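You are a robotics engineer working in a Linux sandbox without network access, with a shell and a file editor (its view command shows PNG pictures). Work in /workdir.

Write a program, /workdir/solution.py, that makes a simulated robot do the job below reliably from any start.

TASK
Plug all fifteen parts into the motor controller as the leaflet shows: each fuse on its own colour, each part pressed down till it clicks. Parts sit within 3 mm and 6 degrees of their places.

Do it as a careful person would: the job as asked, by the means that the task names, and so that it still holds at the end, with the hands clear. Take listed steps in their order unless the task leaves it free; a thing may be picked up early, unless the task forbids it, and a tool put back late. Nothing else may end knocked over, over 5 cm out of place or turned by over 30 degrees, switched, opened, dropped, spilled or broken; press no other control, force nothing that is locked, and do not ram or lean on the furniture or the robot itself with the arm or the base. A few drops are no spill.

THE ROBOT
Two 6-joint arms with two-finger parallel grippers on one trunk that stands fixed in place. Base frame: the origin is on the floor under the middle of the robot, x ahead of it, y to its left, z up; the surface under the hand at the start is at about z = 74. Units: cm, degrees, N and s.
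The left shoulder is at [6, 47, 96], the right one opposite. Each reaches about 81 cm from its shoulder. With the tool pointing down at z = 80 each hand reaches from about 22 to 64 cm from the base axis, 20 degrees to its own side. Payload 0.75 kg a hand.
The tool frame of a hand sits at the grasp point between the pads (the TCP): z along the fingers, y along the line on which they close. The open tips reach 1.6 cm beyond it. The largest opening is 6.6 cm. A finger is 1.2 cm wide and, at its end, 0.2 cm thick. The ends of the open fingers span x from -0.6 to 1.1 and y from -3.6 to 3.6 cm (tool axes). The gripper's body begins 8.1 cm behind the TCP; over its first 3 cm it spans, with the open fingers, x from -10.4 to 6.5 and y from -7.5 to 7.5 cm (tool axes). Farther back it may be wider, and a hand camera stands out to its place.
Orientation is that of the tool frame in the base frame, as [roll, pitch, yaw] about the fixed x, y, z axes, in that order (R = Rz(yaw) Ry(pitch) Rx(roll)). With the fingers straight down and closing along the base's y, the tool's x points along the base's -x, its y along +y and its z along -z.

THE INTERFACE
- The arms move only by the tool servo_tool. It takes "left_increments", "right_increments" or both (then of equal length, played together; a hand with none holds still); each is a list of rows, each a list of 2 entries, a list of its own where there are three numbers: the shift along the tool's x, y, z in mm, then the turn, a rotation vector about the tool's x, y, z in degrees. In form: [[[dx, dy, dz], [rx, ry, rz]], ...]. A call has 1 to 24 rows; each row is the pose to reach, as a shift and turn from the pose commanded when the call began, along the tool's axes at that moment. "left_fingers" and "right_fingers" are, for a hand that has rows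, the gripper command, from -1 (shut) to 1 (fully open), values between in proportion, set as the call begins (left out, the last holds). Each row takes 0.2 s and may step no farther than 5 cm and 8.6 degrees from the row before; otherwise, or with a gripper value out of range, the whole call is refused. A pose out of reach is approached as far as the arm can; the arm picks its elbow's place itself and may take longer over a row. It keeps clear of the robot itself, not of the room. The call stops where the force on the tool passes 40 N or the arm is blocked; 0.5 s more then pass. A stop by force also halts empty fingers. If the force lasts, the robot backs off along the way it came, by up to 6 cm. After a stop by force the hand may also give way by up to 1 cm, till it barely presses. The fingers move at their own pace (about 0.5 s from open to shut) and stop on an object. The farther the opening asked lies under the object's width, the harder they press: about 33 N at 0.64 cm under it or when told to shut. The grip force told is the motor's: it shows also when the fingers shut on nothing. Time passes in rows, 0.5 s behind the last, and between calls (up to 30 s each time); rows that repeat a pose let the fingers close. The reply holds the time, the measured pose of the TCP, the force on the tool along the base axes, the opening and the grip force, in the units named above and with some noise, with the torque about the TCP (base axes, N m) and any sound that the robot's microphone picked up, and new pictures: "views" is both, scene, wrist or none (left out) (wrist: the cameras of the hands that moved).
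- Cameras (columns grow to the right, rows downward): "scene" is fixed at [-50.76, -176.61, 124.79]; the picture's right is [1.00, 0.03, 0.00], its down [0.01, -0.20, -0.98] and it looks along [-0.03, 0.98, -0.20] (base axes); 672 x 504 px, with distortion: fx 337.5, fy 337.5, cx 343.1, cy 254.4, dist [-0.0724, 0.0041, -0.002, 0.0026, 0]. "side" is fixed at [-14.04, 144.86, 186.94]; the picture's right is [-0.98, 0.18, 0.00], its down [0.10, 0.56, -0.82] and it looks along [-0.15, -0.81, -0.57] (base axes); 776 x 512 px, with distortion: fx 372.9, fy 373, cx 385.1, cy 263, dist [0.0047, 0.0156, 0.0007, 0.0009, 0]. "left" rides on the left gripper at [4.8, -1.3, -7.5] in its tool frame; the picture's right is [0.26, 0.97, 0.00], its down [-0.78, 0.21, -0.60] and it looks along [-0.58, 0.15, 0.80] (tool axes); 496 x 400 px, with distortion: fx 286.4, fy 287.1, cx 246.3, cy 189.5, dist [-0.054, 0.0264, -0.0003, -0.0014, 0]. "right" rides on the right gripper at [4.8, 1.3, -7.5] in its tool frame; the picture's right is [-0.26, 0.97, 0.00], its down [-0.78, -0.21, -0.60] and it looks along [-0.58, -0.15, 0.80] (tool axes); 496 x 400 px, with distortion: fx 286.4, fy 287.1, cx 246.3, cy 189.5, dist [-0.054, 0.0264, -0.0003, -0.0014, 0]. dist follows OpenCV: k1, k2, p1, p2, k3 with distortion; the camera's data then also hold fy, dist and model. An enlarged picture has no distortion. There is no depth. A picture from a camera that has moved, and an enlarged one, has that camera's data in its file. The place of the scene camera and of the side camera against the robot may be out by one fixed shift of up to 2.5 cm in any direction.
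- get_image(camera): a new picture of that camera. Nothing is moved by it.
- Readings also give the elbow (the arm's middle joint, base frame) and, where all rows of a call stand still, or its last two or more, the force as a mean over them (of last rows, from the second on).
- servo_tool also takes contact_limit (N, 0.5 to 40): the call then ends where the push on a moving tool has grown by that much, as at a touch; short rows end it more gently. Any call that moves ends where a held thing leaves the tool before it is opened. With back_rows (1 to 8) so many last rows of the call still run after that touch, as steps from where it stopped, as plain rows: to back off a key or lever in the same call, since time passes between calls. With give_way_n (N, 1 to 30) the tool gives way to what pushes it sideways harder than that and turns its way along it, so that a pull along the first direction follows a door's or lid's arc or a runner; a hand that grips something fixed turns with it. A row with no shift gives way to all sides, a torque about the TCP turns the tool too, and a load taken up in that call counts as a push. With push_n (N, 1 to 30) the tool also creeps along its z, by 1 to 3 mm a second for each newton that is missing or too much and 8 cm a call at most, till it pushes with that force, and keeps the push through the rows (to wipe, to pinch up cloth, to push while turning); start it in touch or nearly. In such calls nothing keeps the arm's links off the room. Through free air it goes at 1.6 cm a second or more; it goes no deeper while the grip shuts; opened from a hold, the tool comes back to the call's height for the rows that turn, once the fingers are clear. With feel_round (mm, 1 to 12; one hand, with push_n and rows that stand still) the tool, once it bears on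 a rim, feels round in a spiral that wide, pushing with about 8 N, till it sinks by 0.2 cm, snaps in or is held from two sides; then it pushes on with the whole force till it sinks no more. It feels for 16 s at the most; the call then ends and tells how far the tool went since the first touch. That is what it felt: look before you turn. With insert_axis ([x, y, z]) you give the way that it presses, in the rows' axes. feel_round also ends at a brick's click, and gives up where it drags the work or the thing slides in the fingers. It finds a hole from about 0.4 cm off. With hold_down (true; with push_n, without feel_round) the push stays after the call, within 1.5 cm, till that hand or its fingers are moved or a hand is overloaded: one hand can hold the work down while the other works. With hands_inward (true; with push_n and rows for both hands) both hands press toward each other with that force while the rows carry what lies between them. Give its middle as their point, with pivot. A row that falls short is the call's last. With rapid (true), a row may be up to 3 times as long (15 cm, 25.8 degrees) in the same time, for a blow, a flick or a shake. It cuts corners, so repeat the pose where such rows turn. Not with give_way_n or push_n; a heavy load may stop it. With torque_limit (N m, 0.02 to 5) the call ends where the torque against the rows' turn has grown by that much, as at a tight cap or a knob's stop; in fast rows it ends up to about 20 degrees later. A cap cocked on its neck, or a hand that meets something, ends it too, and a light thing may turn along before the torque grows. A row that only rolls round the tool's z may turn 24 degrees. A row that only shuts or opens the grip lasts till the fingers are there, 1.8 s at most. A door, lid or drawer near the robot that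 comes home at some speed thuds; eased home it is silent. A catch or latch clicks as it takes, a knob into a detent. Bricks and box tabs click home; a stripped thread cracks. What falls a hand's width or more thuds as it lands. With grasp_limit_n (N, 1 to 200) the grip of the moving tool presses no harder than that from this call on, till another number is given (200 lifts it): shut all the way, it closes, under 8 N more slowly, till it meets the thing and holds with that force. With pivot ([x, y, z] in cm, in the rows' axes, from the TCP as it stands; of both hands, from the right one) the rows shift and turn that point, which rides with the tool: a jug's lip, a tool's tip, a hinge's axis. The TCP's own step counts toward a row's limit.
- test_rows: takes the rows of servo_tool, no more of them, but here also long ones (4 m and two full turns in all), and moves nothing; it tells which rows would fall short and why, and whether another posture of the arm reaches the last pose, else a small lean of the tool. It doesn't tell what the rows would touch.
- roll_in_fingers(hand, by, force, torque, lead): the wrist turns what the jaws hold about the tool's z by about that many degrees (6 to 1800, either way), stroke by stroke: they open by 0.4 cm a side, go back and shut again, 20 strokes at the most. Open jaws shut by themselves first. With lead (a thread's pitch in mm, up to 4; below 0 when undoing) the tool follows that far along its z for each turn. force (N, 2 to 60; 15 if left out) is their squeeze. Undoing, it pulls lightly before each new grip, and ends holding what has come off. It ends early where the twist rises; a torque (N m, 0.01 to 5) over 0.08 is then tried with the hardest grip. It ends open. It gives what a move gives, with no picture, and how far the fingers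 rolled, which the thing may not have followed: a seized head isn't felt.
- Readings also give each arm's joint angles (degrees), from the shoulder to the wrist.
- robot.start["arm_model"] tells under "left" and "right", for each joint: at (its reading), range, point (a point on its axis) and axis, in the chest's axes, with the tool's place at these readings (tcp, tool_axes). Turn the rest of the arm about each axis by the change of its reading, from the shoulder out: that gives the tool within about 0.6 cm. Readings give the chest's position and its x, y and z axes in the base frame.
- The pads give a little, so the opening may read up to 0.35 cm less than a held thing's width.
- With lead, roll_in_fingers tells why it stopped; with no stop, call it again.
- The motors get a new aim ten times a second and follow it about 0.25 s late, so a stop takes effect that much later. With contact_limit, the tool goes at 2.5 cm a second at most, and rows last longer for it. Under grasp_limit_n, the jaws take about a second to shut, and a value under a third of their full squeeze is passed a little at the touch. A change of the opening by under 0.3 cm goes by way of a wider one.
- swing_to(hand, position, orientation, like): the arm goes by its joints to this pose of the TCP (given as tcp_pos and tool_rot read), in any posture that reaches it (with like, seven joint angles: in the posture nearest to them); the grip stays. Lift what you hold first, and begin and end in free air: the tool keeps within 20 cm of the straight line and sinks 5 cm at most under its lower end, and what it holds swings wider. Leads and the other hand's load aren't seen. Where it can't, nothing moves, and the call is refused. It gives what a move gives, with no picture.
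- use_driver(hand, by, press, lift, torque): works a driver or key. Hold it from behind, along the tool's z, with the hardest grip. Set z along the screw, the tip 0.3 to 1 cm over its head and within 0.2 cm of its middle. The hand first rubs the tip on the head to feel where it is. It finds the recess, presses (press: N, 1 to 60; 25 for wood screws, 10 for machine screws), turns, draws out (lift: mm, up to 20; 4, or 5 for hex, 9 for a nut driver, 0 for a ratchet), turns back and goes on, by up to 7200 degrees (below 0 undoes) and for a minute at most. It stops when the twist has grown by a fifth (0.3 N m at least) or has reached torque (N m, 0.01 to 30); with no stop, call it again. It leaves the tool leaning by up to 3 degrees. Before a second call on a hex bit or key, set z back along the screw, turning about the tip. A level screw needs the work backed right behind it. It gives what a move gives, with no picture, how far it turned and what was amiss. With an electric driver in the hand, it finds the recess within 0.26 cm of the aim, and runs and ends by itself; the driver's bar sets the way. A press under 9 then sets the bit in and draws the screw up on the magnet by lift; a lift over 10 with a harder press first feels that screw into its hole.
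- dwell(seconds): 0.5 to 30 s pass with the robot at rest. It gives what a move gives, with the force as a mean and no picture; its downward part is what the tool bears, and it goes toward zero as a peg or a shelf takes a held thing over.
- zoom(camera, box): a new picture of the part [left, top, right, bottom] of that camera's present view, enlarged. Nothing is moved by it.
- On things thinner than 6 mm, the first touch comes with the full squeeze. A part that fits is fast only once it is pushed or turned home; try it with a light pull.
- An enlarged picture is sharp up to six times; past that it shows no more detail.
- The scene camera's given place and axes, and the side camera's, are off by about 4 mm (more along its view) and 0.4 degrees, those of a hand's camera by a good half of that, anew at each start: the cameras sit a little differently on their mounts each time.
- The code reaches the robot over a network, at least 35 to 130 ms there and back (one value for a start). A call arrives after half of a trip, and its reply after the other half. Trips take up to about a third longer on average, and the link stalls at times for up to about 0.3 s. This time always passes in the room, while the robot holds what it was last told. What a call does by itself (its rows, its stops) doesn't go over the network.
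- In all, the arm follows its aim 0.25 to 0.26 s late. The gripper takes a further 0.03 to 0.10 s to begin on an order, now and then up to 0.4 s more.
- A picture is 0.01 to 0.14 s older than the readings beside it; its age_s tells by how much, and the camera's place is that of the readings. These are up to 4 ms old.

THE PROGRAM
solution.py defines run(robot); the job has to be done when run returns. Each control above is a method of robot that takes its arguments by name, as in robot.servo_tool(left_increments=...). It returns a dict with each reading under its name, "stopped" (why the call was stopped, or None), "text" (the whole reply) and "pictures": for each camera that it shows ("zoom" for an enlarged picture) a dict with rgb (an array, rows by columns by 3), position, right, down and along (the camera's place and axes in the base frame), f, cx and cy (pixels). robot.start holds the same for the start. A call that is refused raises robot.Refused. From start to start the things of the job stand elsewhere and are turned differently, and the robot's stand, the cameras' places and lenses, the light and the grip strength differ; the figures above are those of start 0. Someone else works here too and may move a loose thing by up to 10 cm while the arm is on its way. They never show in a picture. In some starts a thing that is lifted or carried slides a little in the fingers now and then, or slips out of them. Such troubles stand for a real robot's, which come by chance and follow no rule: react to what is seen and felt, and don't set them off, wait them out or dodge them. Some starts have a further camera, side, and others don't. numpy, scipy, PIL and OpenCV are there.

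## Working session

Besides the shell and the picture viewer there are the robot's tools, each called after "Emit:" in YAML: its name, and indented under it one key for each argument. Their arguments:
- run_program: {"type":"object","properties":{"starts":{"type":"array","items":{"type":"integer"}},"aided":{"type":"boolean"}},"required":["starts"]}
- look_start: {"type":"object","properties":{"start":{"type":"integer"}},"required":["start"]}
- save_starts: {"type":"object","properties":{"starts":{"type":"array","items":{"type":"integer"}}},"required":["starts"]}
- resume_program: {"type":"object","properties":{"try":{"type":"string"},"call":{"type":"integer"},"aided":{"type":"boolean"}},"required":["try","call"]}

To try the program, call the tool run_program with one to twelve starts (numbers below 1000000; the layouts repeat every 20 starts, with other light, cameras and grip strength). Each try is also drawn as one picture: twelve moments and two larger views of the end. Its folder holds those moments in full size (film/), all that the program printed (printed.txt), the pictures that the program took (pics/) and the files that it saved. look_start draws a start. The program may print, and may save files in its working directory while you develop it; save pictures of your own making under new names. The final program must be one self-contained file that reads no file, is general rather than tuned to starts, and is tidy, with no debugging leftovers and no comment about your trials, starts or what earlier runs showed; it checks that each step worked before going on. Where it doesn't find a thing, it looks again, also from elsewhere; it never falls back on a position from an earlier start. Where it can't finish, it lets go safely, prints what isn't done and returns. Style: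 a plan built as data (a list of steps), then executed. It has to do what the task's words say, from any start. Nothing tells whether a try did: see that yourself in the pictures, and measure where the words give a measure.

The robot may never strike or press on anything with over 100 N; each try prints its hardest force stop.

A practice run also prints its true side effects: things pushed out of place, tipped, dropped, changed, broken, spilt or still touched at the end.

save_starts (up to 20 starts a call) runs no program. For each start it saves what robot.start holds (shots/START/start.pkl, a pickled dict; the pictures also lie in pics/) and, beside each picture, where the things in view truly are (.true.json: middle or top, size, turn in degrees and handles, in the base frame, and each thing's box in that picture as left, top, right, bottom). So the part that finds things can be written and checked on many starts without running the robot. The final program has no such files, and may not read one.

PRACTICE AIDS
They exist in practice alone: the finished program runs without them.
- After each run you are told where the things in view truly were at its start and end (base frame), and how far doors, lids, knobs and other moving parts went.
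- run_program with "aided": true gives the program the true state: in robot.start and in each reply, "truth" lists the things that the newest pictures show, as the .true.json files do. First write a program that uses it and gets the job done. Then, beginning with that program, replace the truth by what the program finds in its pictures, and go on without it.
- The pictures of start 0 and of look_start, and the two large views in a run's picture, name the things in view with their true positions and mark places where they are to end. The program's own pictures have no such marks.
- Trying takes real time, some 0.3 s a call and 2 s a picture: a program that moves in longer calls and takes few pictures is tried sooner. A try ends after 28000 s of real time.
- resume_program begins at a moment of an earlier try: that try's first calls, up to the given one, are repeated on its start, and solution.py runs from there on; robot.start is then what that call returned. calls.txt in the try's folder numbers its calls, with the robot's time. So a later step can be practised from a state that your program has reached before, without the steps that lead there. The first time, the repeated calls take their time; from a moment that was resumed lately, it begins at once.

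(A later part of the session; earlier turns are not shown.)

```bash
cd /workdir && wc -l src/*.py dev/*.py && cat src/a_geometry.py src/b_kit.py
```

```text
   131 src/a_geometry.py
   169 src/b_kit.py
   265 src/c_vision.py
   263 src/d_hand.py
   195 src/e_world.py
   110 src/f_grasps.py
   235 src/g_work.py
    25 dev/armk.py
    40 dev/base0.py
     7 dev/e0.py
    16 dev/e1.py
    20 dev/e2.py
    23 dev/e3.py
    21 dev/e4.py
     4 dev/e5.py
    32 dev/fake.py
    62 dev/fing.py
    42 dev/geo.py
    54 dev/harness.py
    19 dev/kin.py
    20 dev/lag.py
    13 dev/lag2.py
    38 dev/lib.py
    17 dev/mont.py
    15 dev/plot.py
   113 dev/pm.py
   106 dev/x1.py
  2055 total
from copy import copy
from dataclasses import dataclass

import cv2
import numpy as np
from scipy.spatial import ConvexHull
from scipy.spatial.transform import Rotation

# ---------------------------------------------------------------------------
# Poses (4 x 4 matrices, cm)
# ---------------------------------------------------------------------------

DEG = np.pi / 180
UP = np.array([0.0, 0.0, 1.0])


def pose(rotation=None, position=(0, 0, 0)):
    result = np.eye(4)
    if rotation is not None:
        result[:3, :3] = rotation
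    result[:3, 3] = position
    return result


def shift(x=0.0, y=0.0, z=0.0):
    return pose(None, (x, y, z))


def turn_matrix(vector):
    return cv2.Rodrigues(np.asarray(vector, float))[0]


def turn_vector(matrix):
    return Rotation.from_matrix(matrix[:3, :3]).as_rotvec()


def turn(axis, degrees):
    return pose(turn_matrix(np.eye(3)["xyz".index(axis)] * degrees * DEG))


def inverse(frame):
    return pose(frame[:3, :3].T, -frame[:3, :3].T @ frame[:3, 3])


def apply(frame, points):
    return np.asarray(points) @ frame[:3, :3].T + frame[:3, 3]


def from_twist(twist):
    """The pose of a shift (first three numbers) and a rotation vector (last three)."""
    return pose(turn_matrix(twist[3:]), twist[:3])


def to_twist(frame):
    return np.r_[frame[:3, 3], turn_vector(frame)]


def difference(goal, now):
    """Shift and rotation vector that lead from one pose to another, in the outer axes."""
    return np.r_[goal[:3, 3] - now[:3, 3], turn_vector(goal @ inverse(now))]


def moved(frame, twist):
    """A pose shifted, and turned about its own origin, in the outer axes."""
    return pose(turn_matrix(twist[3:]) @ frame[:3, :3], frame[:3, 3] + twist[:3])


def spread(cm, degrees):
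    """The covariance of a twist with these standard deviations."""
    return np.diag(np.r_[np.broadcast_to(cm, 3), np.broadcast_to(degrees, 3) * DEG] ** 2)


def length(vectors):
    return np.linalg.norm(vectors, axis=-1)


def unit(vectors):
    return vectors / length(vectors)[..., None]


def heading(frame):
    return np.arctan2(frame[1, 0] - frame[0, 1], frame[0, 0] + frame[1, 1]) / DEG


# ---------------------------------------------------------------------------
# Shapes: lists of flat, convex, coloured faces
# ---------------------------------------------------------------------------

def rectangle(x, y, size_x, size_y):
    return np.array([[1, 1], [-1, 1], [-1, -1], [1, -1]]) * [size_x / 2, size_y / 2] + [x, y]


def circle(x, y, diameter, corners=16):
    angles = np.arange(corners) * 2 * np.pi / corners
    return np.c_[np.cos(angles), np.sin(angles)] * diameter / 2 + [x, y]


def level(outline, z):
    return np.c_[outline, np.full(len(outline), z)]


def patch(outline, z, colour, layer=1):
    """A mark that lies on a level face."""
    return [(level(outline, z + 0.002 * layer), colour)]


def solid(foot, top, side_colour, top_colour=None):
    sides = [(np.array([foot[i - 1], foot[i], top[i], top[i - 1]]), side_colour) for i in range(len(foot))]
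    return sides + [(top, top_colour or side_colour), (foot[::-1], side_colour)]


def prism(outline, low, high, side_colour, top_colour=None):
    return solid(level(outline, low), level(outline, high), side_colour, top_colour)


class Shape:
    """Faces as arrays. A face whose colour is None only hides what lies behind it."""

    def __init__(self, faces):
        corners = [corners for corners, _ in faces]
        sizes = [len(c) for c in corners]
        self.colours = np.array([colour or (np.nan,) * 3 for _, colour in faces], float)
        self.points = np.vstack(corners)
        self.low, self.high = self.points.min(0), self.points.max(0)
        self.first = np.r_[0, np.cumsum(sizes)]
        self.face_of = np.repeat(np.arange(len(faces)), sizes)
        self.next = np.concatenate([np.roll(np.arange(n), -1) + at for n, at in zip(sizes, self.first)])
        a, b, c = (self.points[self.first[:-1] + i] for i in range(3))
        self.normals = unit(np.cross(b - a, c - b))




# ---------------------------------------------------------------------------
# What the kit and the fingers look like. Colours are (side, top).
# The board's frame: origin in the middle of its face, x toward the motor sockets, z up.
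# A part's frame: origin at its foot, axes as the board's once it is plugged in.
# ---------------------------------------------------------------------------

BOARD_GREEN = (54, 94, 56)
MAT_BLUE = (124, 144, 152)
PAD_PINK = (110, 70, 68), (212, 141, 136)
BLACK = (17, 16, 14), (43, 39, 34)
SLOT = (10, 9, 8)
SOCKET_RED = (70, 12, 8), (184, 42, 33)
SOCKET_GREEN = (36, 77, 30), (100, 176, 84)
PLUG_GREEN = (50, 84, 38), (84, 134, 68)
ORANGE = (160, 84, 30), (214, 119, 28)
PURPLE = (48, 22, 50), (76, 35, 90)
NAVY = (18, 28, 55), (34, 60, 112)
DARK_RED = (80, 24, 22), (140, 31, 25)
METAL = (105, 90, 88), (146, 132, 118)
WHITE = (140, 125, 108), (195, 183, 166)
FUSE_COLOURS = {"red": ((112, 20, 17), (168, 39, 31)), "blue": ((40, 52, 88), (40, 82, 137)),
                "yellow": ((126, 88, 20), (190, 148, 26))}
GOLD = (150, 110, 40), (190, 145, 55)
FINGER = (22, 20, 18)

BOARD_SIZE = 17.0, 24.4
PAD_SIZE = 21.0, 14.8
MAT_Z, PAD_Z, SOCKET_Z = -1.36, -0.36, 0.9
PIN_LENGTH, PIN_PITCH = 0.8, 0.254


def block(x, y, size_x, size_y, low, high, colours):
    return prism(rectangle(x, y, size_x, size_y), low, high, *colours)


def slotted(x, y, size_x, size_y, colours=BLACK, slot=SLOT, wall=0.21):
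    return (block(x, y, size_x, size_y, 0, SOCKET_Z, colours)
            + patch(rectangle(x, y, size_x - 2 * wall, size_y - 2 * wall), SOCKET_Z, slot))


def header(x, count, colours=BLACK):
    """A row of pins under a module."""
    faces = block(x, 0, 0.25, count * PIN_PITCH, PIN_LENGTH, 1.04, colours)
    for y in (np.arange(count) - (count - 1) / 2) * PIN_PITCH:
        faces += block(x, y, 0.07, 0.07, 0, PIN_LENGTH, GOLD)[:4]
    return faces


@dataclass(eq=False)
class Kind:
    """A kind of part.

    body: the block (size x, size y, low, high) that the fingers hold; floor: how low on the part
    the fingertips may be as it goes home; holds: the directions, in degrees from its y, across
    which it can be held; depth: how far it goes into its socket; twins: the turns that leave it
    looking the same.
    """
    name: str
    faces: list
    socket: list
    body: tuple
    floor: float
    holds: tuple = (0, 90)
    twins: tuple = (0,)
    depth: float = PIN_LENGTH
    seat_z: float = SOCKET_Z - PIN_LENGTH
    in_foam: float = 0.75
    stands: bool = True

    def __post_init__(self):
        self.shape = Shape(self.faces)
        self.middle = np.array([0, 0, (self.body[2] + self.shape.high[2]) / 2])
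        self.radius = length(self.shape.points - self.middle).max()


def fuse(colour):
    colours = FUSE_COLOURS[colour]
    socket = patch(rectangle(0, 0, 2.24, 1.82), 0, colours[1]) + block(0, 0, 1.83, 0.55, 0, SOCKET_Z, BLACK)
    faces = block(0, 0, 1.85, 0.46, 0.8, 1.8, colours) + block(0, 0, 1.9, 0.52, 1.8, 2.0, colours)
    for x in (-0.46, 0.46):
        faces += block(x, 0, 0.52, 0.07, 0, PIN_LENGTH, METAL)
        socket += patch(rectangle(x, 0, 0.54, 0.16), SOCKET_Z, SLOT)
    return Kind(colour + " fuse", faces, socket, body=(1.85, 0.5, 0.8, 2.0), floor=1.05, twins=(0, 180), stands=False)


PLUG = Kind("terminal plug",
            block(0, 0, 1.19, 2.07, 0.8, 2.4, PLUG_GREEN) + block(0, 0, 0.58, 1.55, 0, 0.8, PLUG_GREEN),
            slotted(0, 0, 1.1, 2.07, SOCKET_GREEN, (24, 56, 20), 0.23),
            body=(1.2, 2.1, 0.8, 2.4), floor=1.1, holds=(0, 90, 30, -30), twins=(0, 180))
RELAY = Kind("relay",
             block(0, 0, 2.0, 2.68, 0.8, 1.22, BLACK) + block(0, 0, 2.0, 2.63, 1.22, 4.16, ORANGE)
             + block(0, 0.65, 1.4, 0.1, 0, 0.8, METAL) + block(0, -0.65, 1.4, 0.1, 0, 0.8, METAL),
             slotted(0, 0.65, 1.87, 0.61) + slotted(0, -0.65, 1.87, 0.61),
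             body=(2.0, 2.68, 1.2, 3.6), floor=2.0, twins=(0, 180))
DRIVER = Kind("driver",
              header(0.635, 8, SOCKET_RED) + header(-0.635, 6) + block(0, 0, 1.53, 2.08, 1.04, 1.2, PURPLE)
              + patch(rectangle(0.66, 0, 0.2, 2.06), 1.2, SOCKET_RED[1]) + block(0, 0, 1.06, 1.2, 1.2, 2.24, METAL),
              slotted(0.635, 0, 0.62, 2.33, SOCKET_RED, SOCKET_RED[0]) + slotted(-0.635, 0, 0.62, 1.82),
              body=(1.53, 2.08, 1.04, 1.2), floor=0.72)
PROCESSOR = Kind("processor",
                 header(0.9, 16) + header(-0.9, 12) + block(0, 0, 2.18, 4.74, 1.04, 1.22, NAVY)
                 + block(0, -0.7, 1.57, 2.56, 1.22, 1.78, METAL) + block(0, 2.09, 0.81, 0.8, 1.22, 1.49, METAL)
                 + patch(rectangle(0, 1.13, 0.53, 0.53), 1.27, BLACK[1]),
                 slotted(0.9, 0, 0.62, 4.37) + slotted(-0.9, 0, 0.62, 3.35),
                 body=(2.18, 4.8, 1.04, 1.22), floor=0.55)
DISPLAY = Kind("display",
               header(1.03, 10) + header(-1.03, 6) + block(0, 0, 2.56, 4.59, 1.04, 1.22, DARK_RED)
               + block(0.33, 0, 1.92, 4.2, 1.22, 1.97, WHITE) + patch(rectangle(0.33, 0, 1.68, 3.98), 1.97, BLACK[1]),
               slotted(1.03, 0, 0.62, 2.84) + slotted(-1.03, 0, 0.62, 1.82),
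               body=(2.56, 4.59, 1.04, 1.22), floor=0.55)
KNOB = Kind("knob",
            prism(circle(0, 0, 1.96), 0, 1.62, *BLACK) + patch(circle(0, 0, 1.52), 1.62, WHITE[1]),
            block(0, 0, 1.36, 1.36, 0, SOCKET_Z, (None, METAL[1])) + prism(circle(0, 0, 0.6, 12), SOCKET_Z, 1.9, *WHITE),
            body=(0, 0, 0, 1.6), floor=0.3, holds=tuple(range(0, 180, 15)), twins=tuple(range(0, 360, 15)),
            depth=0.93, seat_z=0.97, in_foam=0)
FUSES = {colour: fuse(colour) for colour in FUSE_COLOURS}


@dataclass(eq=False)
class Socket:
    name: str
    kind: Kind
    x: float
    y: float

    def __post_init__(self):
        self.faces = [(corners + [self.x, self.y, 0], colour) for corners, colour in self.kind.socket]
        self.shape = Shape([face for face in self.faces if face[0][:, 2].max() > 0.1])
        self.seat = shift(self.x, self.y, self.kind.seat_z)


# The board as the leaflet draws it: each socket's name, what goes there, and its place.
SOCKETS = {entry[0]: Socket(*entry) for entry in [
    ("MOTOR 1", PLUG, 5.8, 9.2), ("MOTOR 2", PLUG, 5.8, 5.0), ("MOTOR 3", PLUG, 5.8, 0.8),
    ("RELAY 1", RELAY, 5.8, -4.4), ("RELAY 2", RELAY, 5.8, -9.6),
    ("DRIVER 1", DRIVER, 0.4, 9.2), ("DRIVER 2", DRIVER, 0.4, 5.0), ("DRIVER 3", DRIVER, 0.4, 0.8),
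    ("10 A", FUSES["red"], 0.6, -3.6), ("15 A", FUSES["blue"], 0.6, -7.0), ("20 A", FUSES["yellow"], 0.6, -10.4),
    ("PROCESSOR", PROCESSOR, -4.8, 8.2), ("DISPLAY", DISPLAY, -4.8, 0.8),
    ("SPEED", KNOB, -4.8, -5.0), ("TORQUE", KNOB, -4.8, -9.8),
]}

BOARD = Shape(block(0, 0, *BOARD_SIZE, -0.16, 0, ((24, 52, 22), BOARD_GREEN))
              + block(0, 0, 17.6, 25.0, MAT_Z, -0.6, (None,))
              + [face for socket in SOCKETS.values() for face in socket.faces])
MAT = Shape(patch(rectangle(0, 0, 200, 200), MAT_Z, MAT_BLUE, 0))
PAD = Shape(block(0, 0, *PAD_SIZE, MAT_Z, PAD_Z, PAD_PINK))
BACKDROP = Shape(patch(rectangle(0, 0, 400, 400)[::-1], 60, (150, 150, 150)))


def fingertips(opening):
    """The wedge-shaped ends of both fingers, in the tool frame."""
    faces = []
    for side in (1, -1):
        root, tip = (level(rectangle(x, side * (opening / 2 + y), size_x, size_y), z)
                     for x, y, size_x, size_y, z in ((-0.02, 1.57, 4.32, 2.05, -4.4), (0.39, 0.04, 1.0, 0.12, 1.6)))
        faces += solid(root, tip, FINGER)
    return Shape(faces)


def knuckles(opening):
    """The rest of the fingers, as far as the hand's camera sees it."""
    outline = np.array([(-1.6, -4.3), (1.7, -3.5), (2.5, -4.0), (2.9, -4.8), (2.6, -5.7), (1.2, -7.2), (-1.7, -9)])
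    faces = []
    for side in (1, -1):
        low, high = sorted(side * (opening / 2 + y) for y in (0.4, 2.6))
        faces += solid(np.insert(outline, 1, low, 1), np.insert(outline, 1, high, 1), None)
    return Shape(faces)
```

```bash
cd /workdir && cat src/c_vision.py
```

```text
# ---------------------------------------------------------------------------
# Vision: draw the model as a camera would see it, and fit its edges to the picture
# ---------------------------------------------------------------------------

NEAR = 0.8
SWEEP_FROM = 26
UNLIKE = 12.0


def tones(rgb):
    """Colours, scaled so that light and shade count for little."""
    logs = np.log(np.asarray(rgb, np.float32) + 20)
    brightness = logs.mean(-1, keepdims=True)
    return (logs - brightness) / 0.13 + brightness / 0.55


def unlikeness(tones_a, tones_b):
    return np.minimum(np.sum((tones_a - tones_b) ** 2, -1), UNLIKE)


class View:
    """An undistorted picture, the pose of its camera, and the items that were in the hands at the time."""

    def __init__(self, picture, camera):
        self.smooth = cv2.GaussianBlur(picture["rgb"].astype(np.float32), (0, 0), 0.8)
        self.height, self.width = self.smooth.shape[:2]
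        self.f = picture["f"]
        self.centre = np.array([picture["cx"], picture["cy"]])
        self.camera = camera
        self.foreground = []

    def around(self, point, radius):
        """The part of the view that shows a ball; None if its middle is out of sight."""
        local = apply(inverse(self.camera), point)
        if local[2] < NEAR or not self.inside(self.pixels(local)):
            return None
        half = radius * self.f / local[2] + 12
        left, top = np.maximum(self.pixels(local) - half, 0).astype(int)
        right, bottom = (self.pixels(local) + half).astype(int)
        part = copy(self)
        part.smooth, part.centre = self.smooth[top:bottom, left:right], self.centre - [left, top]
        part.height, part.width = part.smooth.shape[:2]
        return part

    def pixels(self, local):
        return local[..., :2] / local[..., 2:] * self.f + self.centre

    def project(self, points):
        return self.pixels(apply(inverse(self.camera), points))

    def on_level(self, pixels, z):
        """Where the rays through these pixels meet the level plane at z."""
        flat = (np.asarray(pixels, float) - self.centre) / self.f
        rays = np.concatenate([flat, np.ones_like(flat[..., :1])], -1) @ self.camera[:3, :3].T
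        return self.camera[:3, 3] + rays * (z - self.camera[2, 3]) / np.minimum(rays[..., 2:], -1e-6)

    def inside(self, pixels, margin=0):
        return np.all((pixels >= margin) & (pixels <= [self.width - 1 - margin, self.height - 1 - margin]), -1)


def clipped(corners):
    """The part of a polygon that lies in front of the camera."""
    result = []
    for a, b in zip(corners, np.roll(corners, -1, 0)):
        if a[2] >= NEAR:
            result.append(a)
        if (a[2] >= NEAR) != (b[2] >= NEAR):
            result.append(a + (b - a) * (NEAR - a[2]) / (b[2] - a[2]))
    return np.array(result)


class Drawing:
    """Which face of which item shows at each pixel of a view. An item is (shape, pose)."""

    def __init__(self, view, items):
        self.view, self.items = view, items
        self.face = np.full((view.height, view.width), -1, np.int32)
        self.nearness = np.zeros(self.face.shape, np.float32)
        self.offsets = np.r_[0, np.cumsum([len(shape.colours) for shape, _ in items])]
        self.colours = np.vstack([shape.colours for shape, _ in items] + [[np.nan] * 3])
        self.planes = np.zeros((len(self.colours), 3))
        self.columns = ((np.arange(view.width) - view.centre[0]) / view.f).astype(np.float32)
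        self.rows = ((np.arange(view.height) - view.centre[1]) / view.f).astype(np.float32)[:, None]
        for (shape, frame), offset in zip(items, self.offsets):
            self._draw(shape, inverse(view.camera) @ frame, offset)
        self.gain = self._gain()
        self.colours = np.minimum(self.colours * self.gain, 255)

    def _draw(self, shape, local, offset):
        view, first = self.view, shape.first
        points = apply(local, shape.points)
        normals = shape.normals @ local[:3, :3].T
        distance = np.sum(normals * points[first[:-1]], 1)
        pixels = view.pixels(np.c_[points[:, :2], np.maximum(points[:, 2], 1e-3)])
        cut = np.minimum.reduceat(points[:, 2], first[:-1]) < NEAR
        ahead = np.maximum.reduceat(points[:, 2], first[:-1]) > NEAR
        within = np.all((np.maximum.reduceat(pixels, first[:-1]) >= 0)
                        & (np.minimum.reduceat(pixels, first[:-1]) < [view.width, view.height]), 1)
        for face in np.flatnonzero((distance < -1e-3) & ahead & (within | cut)):
            span = slice(first[face], first[face + 1])
            outline = view.pixels(clipped(points[span])) if cut[face] else pixels[span]
            left, top = np.maximum(np.floor(outline.min(0)), 0).astype(int)
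            right, bottom = np.minimum(np.ceil(outline.max(0)) + 1, [view.width, view.height]).astype(int)
            if left >= right or top >= bottom:
                continue
            mask = np.zeros((bottom - top, right - left), np.uint8)
            cv2.fillPoly(mask, [np.round((outline - [left, top]) * 16).astype(np.int32)], 1, shift=4)
            plane = self.planes[offset + face] = normals[face] / distance[face]
            a, b, c = plane.astype(np.float32)
            nearness = a * self.columns[left:right] + (b * self.rows[top:bottom] + c)
            nearness = np.minimum(nearness, np.float32(1 / max(points[span, 2].min(), NEAR)))
            shows = (nearness > self.nearness[top:bottom, left:right]) & mask.view(bool)
            np.copyto(self.nearness[top:bottom, left:right], nearness, where=shows)
            np.copyto(self.face[top:bottom, left:right], offset + face, where=shows)

    def _gain(self):
        """The picture's brightness and colour cast against the model's colours."""
        drawn = self.colours[self.face[::6, ::6]].reshape(-1, 3)
        usable = drawn.sum(1) > 150
        if usable.sum() < 20:
            return np.ones(3)
        return np.median(self.view.smooth[::6, ::6].reshape(-1, 3)[usable] / drawn[usable], 0)

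    def mask(self, item):
        return (self.face >= self.offsets[item]) & (self.face < self.offsets[item + 1])

    def misfit(self):
        """How unlike the picture each pixel is; not a number where the model gives no colour."""
        return unlikeness(tones(self.view.smooth), tones(self.colours)[self.face])

    def face_at(self, pixels):
        at = np.round(pixels).astype(int)
        return self.face[at[:, 1], at[:, 0]]

    def edge_points(self, item, spacing):
        """Points on the item's visible edges: places, normals in the picture, colour steps."""
        view, (shape, frame), offset = self.view, self.items[item], self.offsets[item]
        points = apply(inverse(view.camera) @ frame, shape.points)
        edges = np.flatnonzero(self.planes[offset + shape.face_of].any(1))
        start, end = points[edges], points[shape.next[edges]]
        ahead = np.maximum(start[:, 2], end[:, 2]) > NEAR + 0.1
        edges, start, end = edges[ahead], start[ahead], end[ahead]
        for near, far in ((start, end), (end, start)):
            cut = near[:, 2] < NEAR
            near[cut] += (far[cut] - near[cut]) * (NEAR - near[cut, 2:]) / (far[cut, 2:] - near[cut, 2:])
        along = view.pixels(end) - view.pixels(start)
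        counts = (length(along) / spacing).astype(int)
        edge = np.repeat(np.arange(len(edges)), counts)
        share = ((np.arange(len(edge)) - np.repeat(np.cumsum(counts) - counts, counts) + 1) / (counts[edge] + 1))
        share = share * start[edge, 2] / (share * start[edge, 2] + (1 - share) * end[edge, 2])
        local = start[edge] + (end[edge] - start[edge]) * share[:, None]
        keep = view.inside(view.pixels(local), 6)
        edge, local = edge[keep], local[keep]
        pixels = view.pixels(local)
        normals = along[edge][:, ::-1] * [-1, 1] / length(along[edge])[:, None]
        own = offset + shape.face_of[edges[edge]]
        other = self.face_at(pixels + 1.6 * normals)
        behind = np.sum(self.planes[other] * local, 1)
        steps = self.colours[other] - self.colours[own]
        keep = (self.face_at(pixels - 1.6 * normals) == own) & (behind < 1.0001) & (length(steps) > 12)
        return apply(view.camera, local[keep]), normals[keep], steps[keep]


class Edges:
    """Edge points of the model, each with the likeliest matching edges in the picture."""

    def __init__(self, drawing, movers, reach, spacing):
        view = self.view = drawing.view
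        found = [drawing.edge_points(item, spacing) for item in movers]
        self.points, self.normals, steps = (np.vstack(part) for part in zip(*found))
        self.pixels = view.project(self.points)
        self.offsets = self.scores = np.zeros((len(self.points), 1))
        self.weights = np.minimum(length(steps) / 70, 1)
        if len(self.points):
            (self._sweep if reach >= SWEEP_FROM else self._search)(steps, reach)

    def _sweep(self, steps, reach):
        """Shift all points together over the picture, and take the shift at which most of them meet edges."""
        small = cv2.GaussianBlur(self.view.smooth, (0, 0), 2.0)[::2, ::2]
        slopes = np.concatenate(np.gradient(small, axis=(1, 0)), -1)
        half = reach // 2
        slopes = np.pad(slopes / (length(slopes)[..., None] + 6), ((half, half), (half, half), (0, 0)))
        patterns = (self.normals[:, :, None] * unit(steps)[:, None]).reshape(-1, 6) * self.weights[:, None]
        some = slice(None, None, len(patterns) // 400 + 1)
        total = sum(np.maximum(slopes[row:row + 2 * half + 1, column:column + 2 * half + 1] @ pattern, 0) ** 2
                    for (column, row), pattern in zip(np.round(self.pixels[some] / 2).astype(int),
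                                                      patterns[some].astype(np.float32)))
        shifts = np.stack(np.meshgrid(*[np.arange(-half, half + 1) * 2] * 2), -1)
        best = shifts.reshape(-1, 2)[np.argmax(total * (1 - 0.15 * length(shifts) / reach))]
        self.offsets = (self.normals @ best)[:, None]
        self.scores = np.ones_like(self.offsets)

    def _search(self, steps, reach):
        """Look along each point's normal for steps of the expected colour."""
        offsets = np.arange(-reach - 3, reach + 4)
        lines = self.pixels[:, None] + self.normals[:, None] * offsets[:, None]
        sideways = self.normals[:, None, ::-1] * [1, -1]
        profile = np.mean([cv2.remap(self.view.smooth, (lines + side * sideways).astype(np.float32), None,
                                     cv2.INTER_LINEAR, borderMode=cv2.BORDER_REPLICATE)
                           for side in (-1.5, 0, 1.5)], 0)
        size = length(steps)[:, None]
        change = profile[:, 2:] - profile[:, :-2]
        slope = np.einsum("ntc,nc->nt", change, steps / size)
        before, at, after = slope[:, 1:-3], slope[:, 2:-2], slope[:, 3:-1]
        wide = profile[:, 5:-1] - profile[:, 1:-5]
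        likeness = np.clip((before + after) / (length(wide) + 1), 0, 1) ** 4
        scores = np.clip((before + after - 4) / (0.5 * size), 0, 1) * likeness * ((at > before) & (at >= after))
        peaks = offsets[3:-3] + 0.5 * (after - before) / np.maximum(2 * at - before - after, 1e-3)
        best = np.argsort(-scores, 1)[:, :4]
        self.scores = np.take_along_axis(scores, best, 1)
        self.offsets = np.where(self.scores > 0, np.take_along_axis(peaks, best, 1), 0)

    def match(self, motion, anchor, blur):
        """After a motion: each point's miss in pixels, its match, and its slope per twist at the anchor."""
        camera = self.view.camera
        points = apply(motion, self.points)
        local = apply(inverse(camera), points)
        misses = self.offsets - np.sum((self.view.pixels(local) - self.pixels) * self.normals, 1)[:, None]
        chances = self.scores * np.exp(-0.5 * (misses / blur) ** 2)
        total = chances.sum(1)
        inward = -np.sum(self.normals * local[:, :2], 1) / local[:, 2]
        slope = np.c_[self.normals, inward] * self.view.f / local[:, 2:] @ camera[:3, :3].T @ anchor[:3, :3]
        slope = np.c_[slope, np.cross(apply(inverse(anchor), points), slope)]
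        return (chances * misses).sum(1) / (total + 1e-9), total / (total + 0.15) * 1.15, slope


@dataclass
class Fit:
    motion: np.ndarray
    score: float
    points: int
    information: np.ndarray


def align(scenes, movers, anchor, freedom, reaches=(10, 4), spacing=5):
    """Find the rigid motion that lays some items' edges on those in the pictures.

    scenes: (view, items) pairs; movers: the items that move; freedom: covariance of the
    motion in the anchor's frame; reaches: how many pixels are searched, pass by pass.
    """
    prior = np.linalg.inv(freedom)
    twist, score, count, information = np.zeros(6), 0.0, 0, prior
    motion = np.eye(4)
    for reach in reaches:
        undo = inverse(motion)
        sets = [Edges(Drawing(view, [(shape, motion @ frame if i in movers else frame)
                                     for i, (shape, frame) in enumerate(items)]), movers, reach, spacing)
                for view, items in scenes]
        weights = np.concatenate([edges.weights for edges in sets])
        count = len(weights)
        if count < 8:
            return Fit(np.eye(4), 0.0, count, prior)
        sharpest = 20.0 if reach >= SWEEP_FROM else 1.0
        for blur in np.r_[np.geomspace(reach * 0.6, sharpest, 4 + int(reach / sharpest) // 2), sharpest, sharpest]:
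            matches = [edges.match(motion @ undo, anchor @ shift(*twist[:3]), blur) for edges in sets]
            misses, match, slope = (np.concatenate(part) for part in zip(*matches))
            weighted = slope.T * (match * weights / blur ** 2)
            information = weighted @ slope + prior
            step = np.linalg.solve(information, weighted @ misses - prior @ twist)
            twist = to_twist(moved(from_twist(twist), step))
            motion = anchor @ from_twist(twist) @ inverse(anchor)
        score = float(np.minimum(match, 1) @ weights / weights.sum())
    return Fit(motion, score, count, information)
```

```bash
cd /workdir && cat src/d_hand.py
```

```text
# ---------------------------------------------------------------------------
# The arms
# ---------------------------------------------------------------------------

DOWN = pose(np.diag([-1.0, 1.0, -1.0]))
FULL_OPENING = 6.6
MOST_ROWS, ROW_SECONDS = 24, 0.2

# How the soft joints trail their aims. A joint's lever is how far the tool rises per radian.
SAG_PER_LEVER = np.array([0, 2.13, 1.37, 2.2, 0.76, 0]) * DEG / 100
DEAD_BAND = np.array([0.15, 0.23, 0, 0.19, 0.21, 0.2]) * DEG
DEAD_BAND_PER_LEVER = np.array([0, 1.16, 1.37, 0, 0, 0]) * DEG / 100
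GIVE_PER_TORQUE = np.array([0.25, 0.235, 0.147, 0.59, 0.59, 1]) * DEG / 100


class Trouble(Exception):
    """A step did not work."""


def pointing(yaw, tilt):
    """The tool's attitude, leaning from straight down toward the direction yaw."""
    return turn("z", yaw) @ turn("y", -tilt) @ DOWN


def between(start, end, share):
    return moved(start, difference(end, start) * share)


def shares(start, end, cm, degrees):
    """Where to divide the way between two poses, so that no step is longer than this."""
    way = difference(end, start)
    count = int(max(length(way[:3]) / cm, length(way[3:]) / (degrees * DEG))) + 1
    return np.arange(1, count + 1) / count


class Link:
    """The robot, its newest readings, and the count of clicks that it has heard."""

    def __init__(self, robot):
        self.robot, self.readings, self.clicks = robot, dict(robot.start), 0

    def call(self, name, **arguments):
        try:
            reply = getattr(self.robot, name)(**arguments)
        except self.robot.Refused as refusal:
            raise Trouble(f"{name} was refused: {refusal}") from refusal
        self.readings.update(reply)
        self.clicks += any(sound in str(reply.get("heard")) for sound in ("snap", "click"))
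        return reply


class Chain:
    """The six joints of an arm, as the motors read them. At zero readings the arm points straight up."""

    def __init__(self, start, side):
        model = start["arm_model"][side]
        chest = shift(*start["chest position"])
        self.used = [i for i, (low, high) in enumerate(model["range"]) if high > low]
        self.range = np.radians(model["range"])[self.used]
        self.points = apply(chest, model["point"])[self.used]
        self.axes = unit(np.array(model["axis"])[self.used])
        self.tool = chest @ shift(*model["tcp"])
        tool, axes, self.points = self._joints(-np.radians(model["at"])[self.used])
        self.tool, self.axes = shift(*tool[:3, 3]), np.round(axes)
        self.shoulder, elbow, wrist = self.points[[1, 2, 4]]
        self.upper, self.fore, self.hand = length([elbow - self.shoulder, wrist - elbow, tool[:3, 3] - wrist])
        self.crook = np.arcsin((elbow - self.shoulder)[0] / self.upper)

    def _joints(self, angles):
        frame, axes, points = np.eye(4), [], []
        for axis, point, angle in zip(self.axes, self.points, angles):
            axes.append(frame[:3, :3] @ axis)
            points.append(apply(frame, point))
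            rotation = turn_matrix(axis * angle)
            frame = frame @ pose(rotation, point - rotation @ point)
        return frame @ self.tool, np.array(axes), np.array(points)

    def forward(self, angles):
        return self._joints(angles)[0]

    def slopes(self, angles):
        """The tool's twist for each joint's turn."""
        tool, axes, points = self._joints(angles)
        return np.c_[np.cross(axes, tool[:3, 3] - points), axes].T

    def backward(self, goal):
        """The joint angles for a pose, with the elbow up; stretched if the pose is too far."""
        wrist = apply(goal, [0, 0, -self.hand]) - self.shoulder
        bend = np.arccos(np.clip((wrist @ wrist - self.upper ** 2 - self.fore ** 2) / (2 * self.upper * self.fore), -1, 1))
        lean = np.arctan2(length(wrist[:2]), wrist[2]) - np.arctan2(np.sin(bend), self.upper / self.fore + np.cos(bend))
        bearing = np.arctan2(wrist[1], wrist[0])
        rest = turn("y", -(lean + bend) / DEG) @ turn("z", -bearing / DEG) @ goal
        return self.axes.sum(1) * [bearing, lean - self.crook, bend + self.crook, np.arctan2(rest[1, 2], rest[0, 2]),
                                   np.arccos(np.clip(rest[2, 2], -1, 1)), np.arctan2(rest[2, 1], -rest[2, 0])]


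class Calibration:
    """A Kalman filter for where the tool truly is, in the board's frame, at given joint angles.

    Its state: the joints' offsets and gains, the place of the arm's foot, and a rest that holds locally.
    """

    MIDDLE = np.array([0, 0.8, 1.1, 0, 0.7, 0])
    REST = spread(0.12, 0.3)

    def __init__(self, chain, board):
        self.chain, self.base = chain, inverse(board)
        self.state = np.zeros(24)
        self.covariance = np.diag(np.r_[(np.array([1, 1.5, 2, 3.5, 3.5, 3.5]) * DEG) ** 2, np.full(6, 0.012 ** 2),
                                        np.diag(spread((4, 4, 1), (0.4, 0.4, 6))), np.diag(self.REST)])
        self.last_seen = np.zeros(6)

    def tool(self, angles, state=None):
        offsets, gains, foot, rest = np.reshape(self.state if state is None else state, (4, 6))
        frame = self.chain.forward(angles + offsets + gains * (angles - self.MIDDLE))
        return from_twist(foot) @ self.base @ frame @ from_twist(rest)

    def angles(self, goal):
        """The readings at which the tool is at a goal."""
        offsets, gains, foot, rest = np.reshape(self.state, (4, 6))
        angles = self.chain.backward(inverse(from_twist(foot) @ self.base) @ goal @ inverse(from_twist(rest)))
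        return (angles - offsets + gains * self.MIDDLE) / (1 + gains)

    def _slopes(self, angles):
        undo = inverse(self.tool(angles))
        return np.array([to_twist(undo @ self.tool(angles, self.state + step)) for step in np.eye(24) * 1e-4]).T / 1e-4

    def predict(self, angles):
        """Let the local rest fade with the way gone. Gives the covariance of the tool's pose, in its axes."""
        keep = 0.9 * np.exp(-length(angles - self.last_seen) / 0.5)
        fading = np.r_[np.ones(18), np.full(6, keep)]
        self.state, self.last_seen = self.state * fading, angles
        self.covariance = self.covariance * np.outer(fading, fading)
        self.covariance[18:, 18:] += (1 - keep ** 2) * self.REST
        slopes = self._slopes(angles)
        return slopes @ self.covariance @ slopes.T

    def loosen(self, cm):
        """Allow for the kit having slid on the table."""
        self.covariance[12:18, 12:18] += spread((cm, cm, 0), (0, 0, 2 * cm))

    def update(self, angles, seen, covariance):
        slopes = self._slopes(angles)
        expected = slopes @ self.covariance @ slopes.T
        gain = self.covariance @ slopes.T @ np.linalg.inv(expected)
        for _ in range(3):
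            self.state = self.state + gain @ to_twist(inverse(self.tool(angles)) @ seen)
        self.covariance = self.covariance - gain @ (expected - covariance) @ gain.T


class Hand:
    """An arm with its gripper and camera. Its poses are in the board's frame."""

    def __init__(self, link, side):
        self.link, self.side = link, side
        self.sign = 1 if side == "left" else -1
        self.chain = Chain(link.robot.start, side)
        self.calibration = Calibration(self.chain, np.eye(4))
        self.lens = link.robot.start["pictures"][side]
        axes = Rotation.from_matrix(np.transpose([self.lens[key] for key in ("right", "down", "along")]))
        self.mount = inverse(self.read_pose()) @ pose(axes.as_matrix(), self.lens["position"])
        self.command = self.read_pose()
        self.part = self.in_hand = None

    def reading(self, name):
        return self.link.readings[f"{self.side}_{name}"]

    def read_pose(self):
        attitude = Rotation.from_euler("xyz", self.reading("tool_rot"), degrees=True)
        return pose(attitude.as_matrix(), self.reading("tcp_pos"))

    def angles(self):
        """The joint angles, refined by the tool's position, which reads finer."""
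        angles = np.radians(self.reading("joint angles"))[self.chain.used]
        miss = self.reading("tcp_pos") - self.chain.forward(angles)[:3, 3]
        return angles + np.linalg.pinv(self.chain.slopes(angles)[:3]) @ miss

    def tool(self):
        return self.calibration.tool(self.angles())

    def held(self):
        return self.tool() @ self.in_hand

    def fingers(self):
        opening, tool = self.reading("opening"), self.tool()
        return [(fingertips(opening), tool), (knuckles(opening), tool)]

    def strain(self, tool):
        """How awkward a pose is for the arm; infinite if it cannot work there."""
        _, shoulder, elbow, roll, wrist, twist = self.calibration.angles(tool) / DEG
        if shoulder > 67 or elbow < 24 or not 12 < wrist < 120 or abs(roll) > 130 or abs(twist) > 168:
            return np.inf
        return sum(max(excess, 0) ** 2 for excess in ((shoulder - 52) / 6, (50 - elbow) / 12, (30 - wrist) / 10))

    def viewpoint(self, target, distance, azimuth, elevation):
        """The tool's pose at which the camera faces a point."""
        attitude = pointing(azimuth - self.sign * 14.5, 53 - elevation)
        return shift(*(target - apply(attitude @ self.mount, [0, 0, distance]))) @ attitude

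    def picture(self, at=None, zoom=1.0):
        """A view of the hand's camera, enlarged round a point."""
        camera = self.tool() @ self.mount
        size = np.array(self.lens["rgb"].shape[1::-1])
        half = size / zoom / 2
        middle = half if at is None else np.clip(View(self.lens, camera).project(at), half, size - half)
        box = [int(round(edge)) for edge in np.r_[middle - half, middle + half]]
        return View(self.link.call("zoom", camera=self.side, box=box)["pictures"]["zoom"], camera)

    def synchronise(self):
        """In free air: make the commanded pose, from which all rows count, a known one."""
        goal = shift(z=1) @ self.read_pose()
        self.link.call("swing_to", hand=self.side, position=goal[:3, 3].tolist(), orientation=self.reading("tool_rot"))
        self.command = goal

    def _aim(self, angles, sides=0.0, force=0.0):
        """The command that brings the joints to these angles from these sides, and presses down."""
        levers = self.chain.slopes(angles)[2]
        aim = (angles + levers * (SAG_PER_LEVER - force * GIVE_PER_TORQUE)
               + sides * (DEAD_BAND + np.abs(levers) * DEAD_BAND_PER_LEVER))
        return self.chain.forward(np.clip(aim, *(self.chain.range + [0.6 * DEG, -0.6 * DEG]).T))

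    def _send(self, aims, opening=None):
        rows = [between(start, end, share) for start, end in zip([self.command] + aims, aims)
                for share in shares(start, end, 4.9, 8.4)]
        options = {}
        if opening is not None:
            options[self.side + "_fingers"] = float(np.clip(2 * opening / FULL_OPENING - 1, -1, 1))
        for first in range(0, len(rows), MOST_ROWS):
            batch = rows[first:first + MOST_ROWS]
            twists = [to_twist(inverse(self.command) @ row) for row in batch]
            options[self.side + "_increments"] = [[(t[:3] * 10).tolist(), (t[3:] / DEG).tolist()] for t in twists]
            reply = self.link.call("servo_tool", **options)
            if reply["stopped"] or "out of reach" in reply["text"]:
                self.command = self.read_pose()
                raise Trouble(reply["stopped"] or f"the {self.side} hand cannot reach there")
            self.command = batch[-1]

    def move(self, *goals, speed=16.0, opening=None):
        """Go through poses on straight lines (cm/s), taking up the joints' dead bands first."""
        aims, angles = [], self.angles()
        for goal, pace in zip(goals, np.broadcast_to(speed, len(goals))):
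            start, end = angles, self.calibration.angles(goal)
            first, last = self.chain.forward(start), self.chain.forward(end)
            stages = shares(first, last, pace * ROW_SECONDS, 7)
            for share in stages:
                attitude = self.chain.forward(start + share * (end - start))[:3, :3]
                ahead = self.chain.backward(pose(attitude, between(first, last, share)[:3, 3]))
                sides = np.clip((ahead - angles) * len(stages) / (0.1 * DEG), -1, 1)
                if share == stages[0]:
                    aims.append(self._aim(angles, sides))
                aims.append(self._aim(ahead, sides))
                angles = ahead
        self._send(aims, opening)

    def carry(self, *goals, **options):
        """Move the held part through poses."""
        self.move(*(goal @ inverse(self.in_hand) for goal in goals), **options)

    def press(self, force, rows=2, opening=None):
        """Stay in place and bear down with a force (N)."""
        self._send([self._aim(self.angles(), force=force)] * rows, opening)
```

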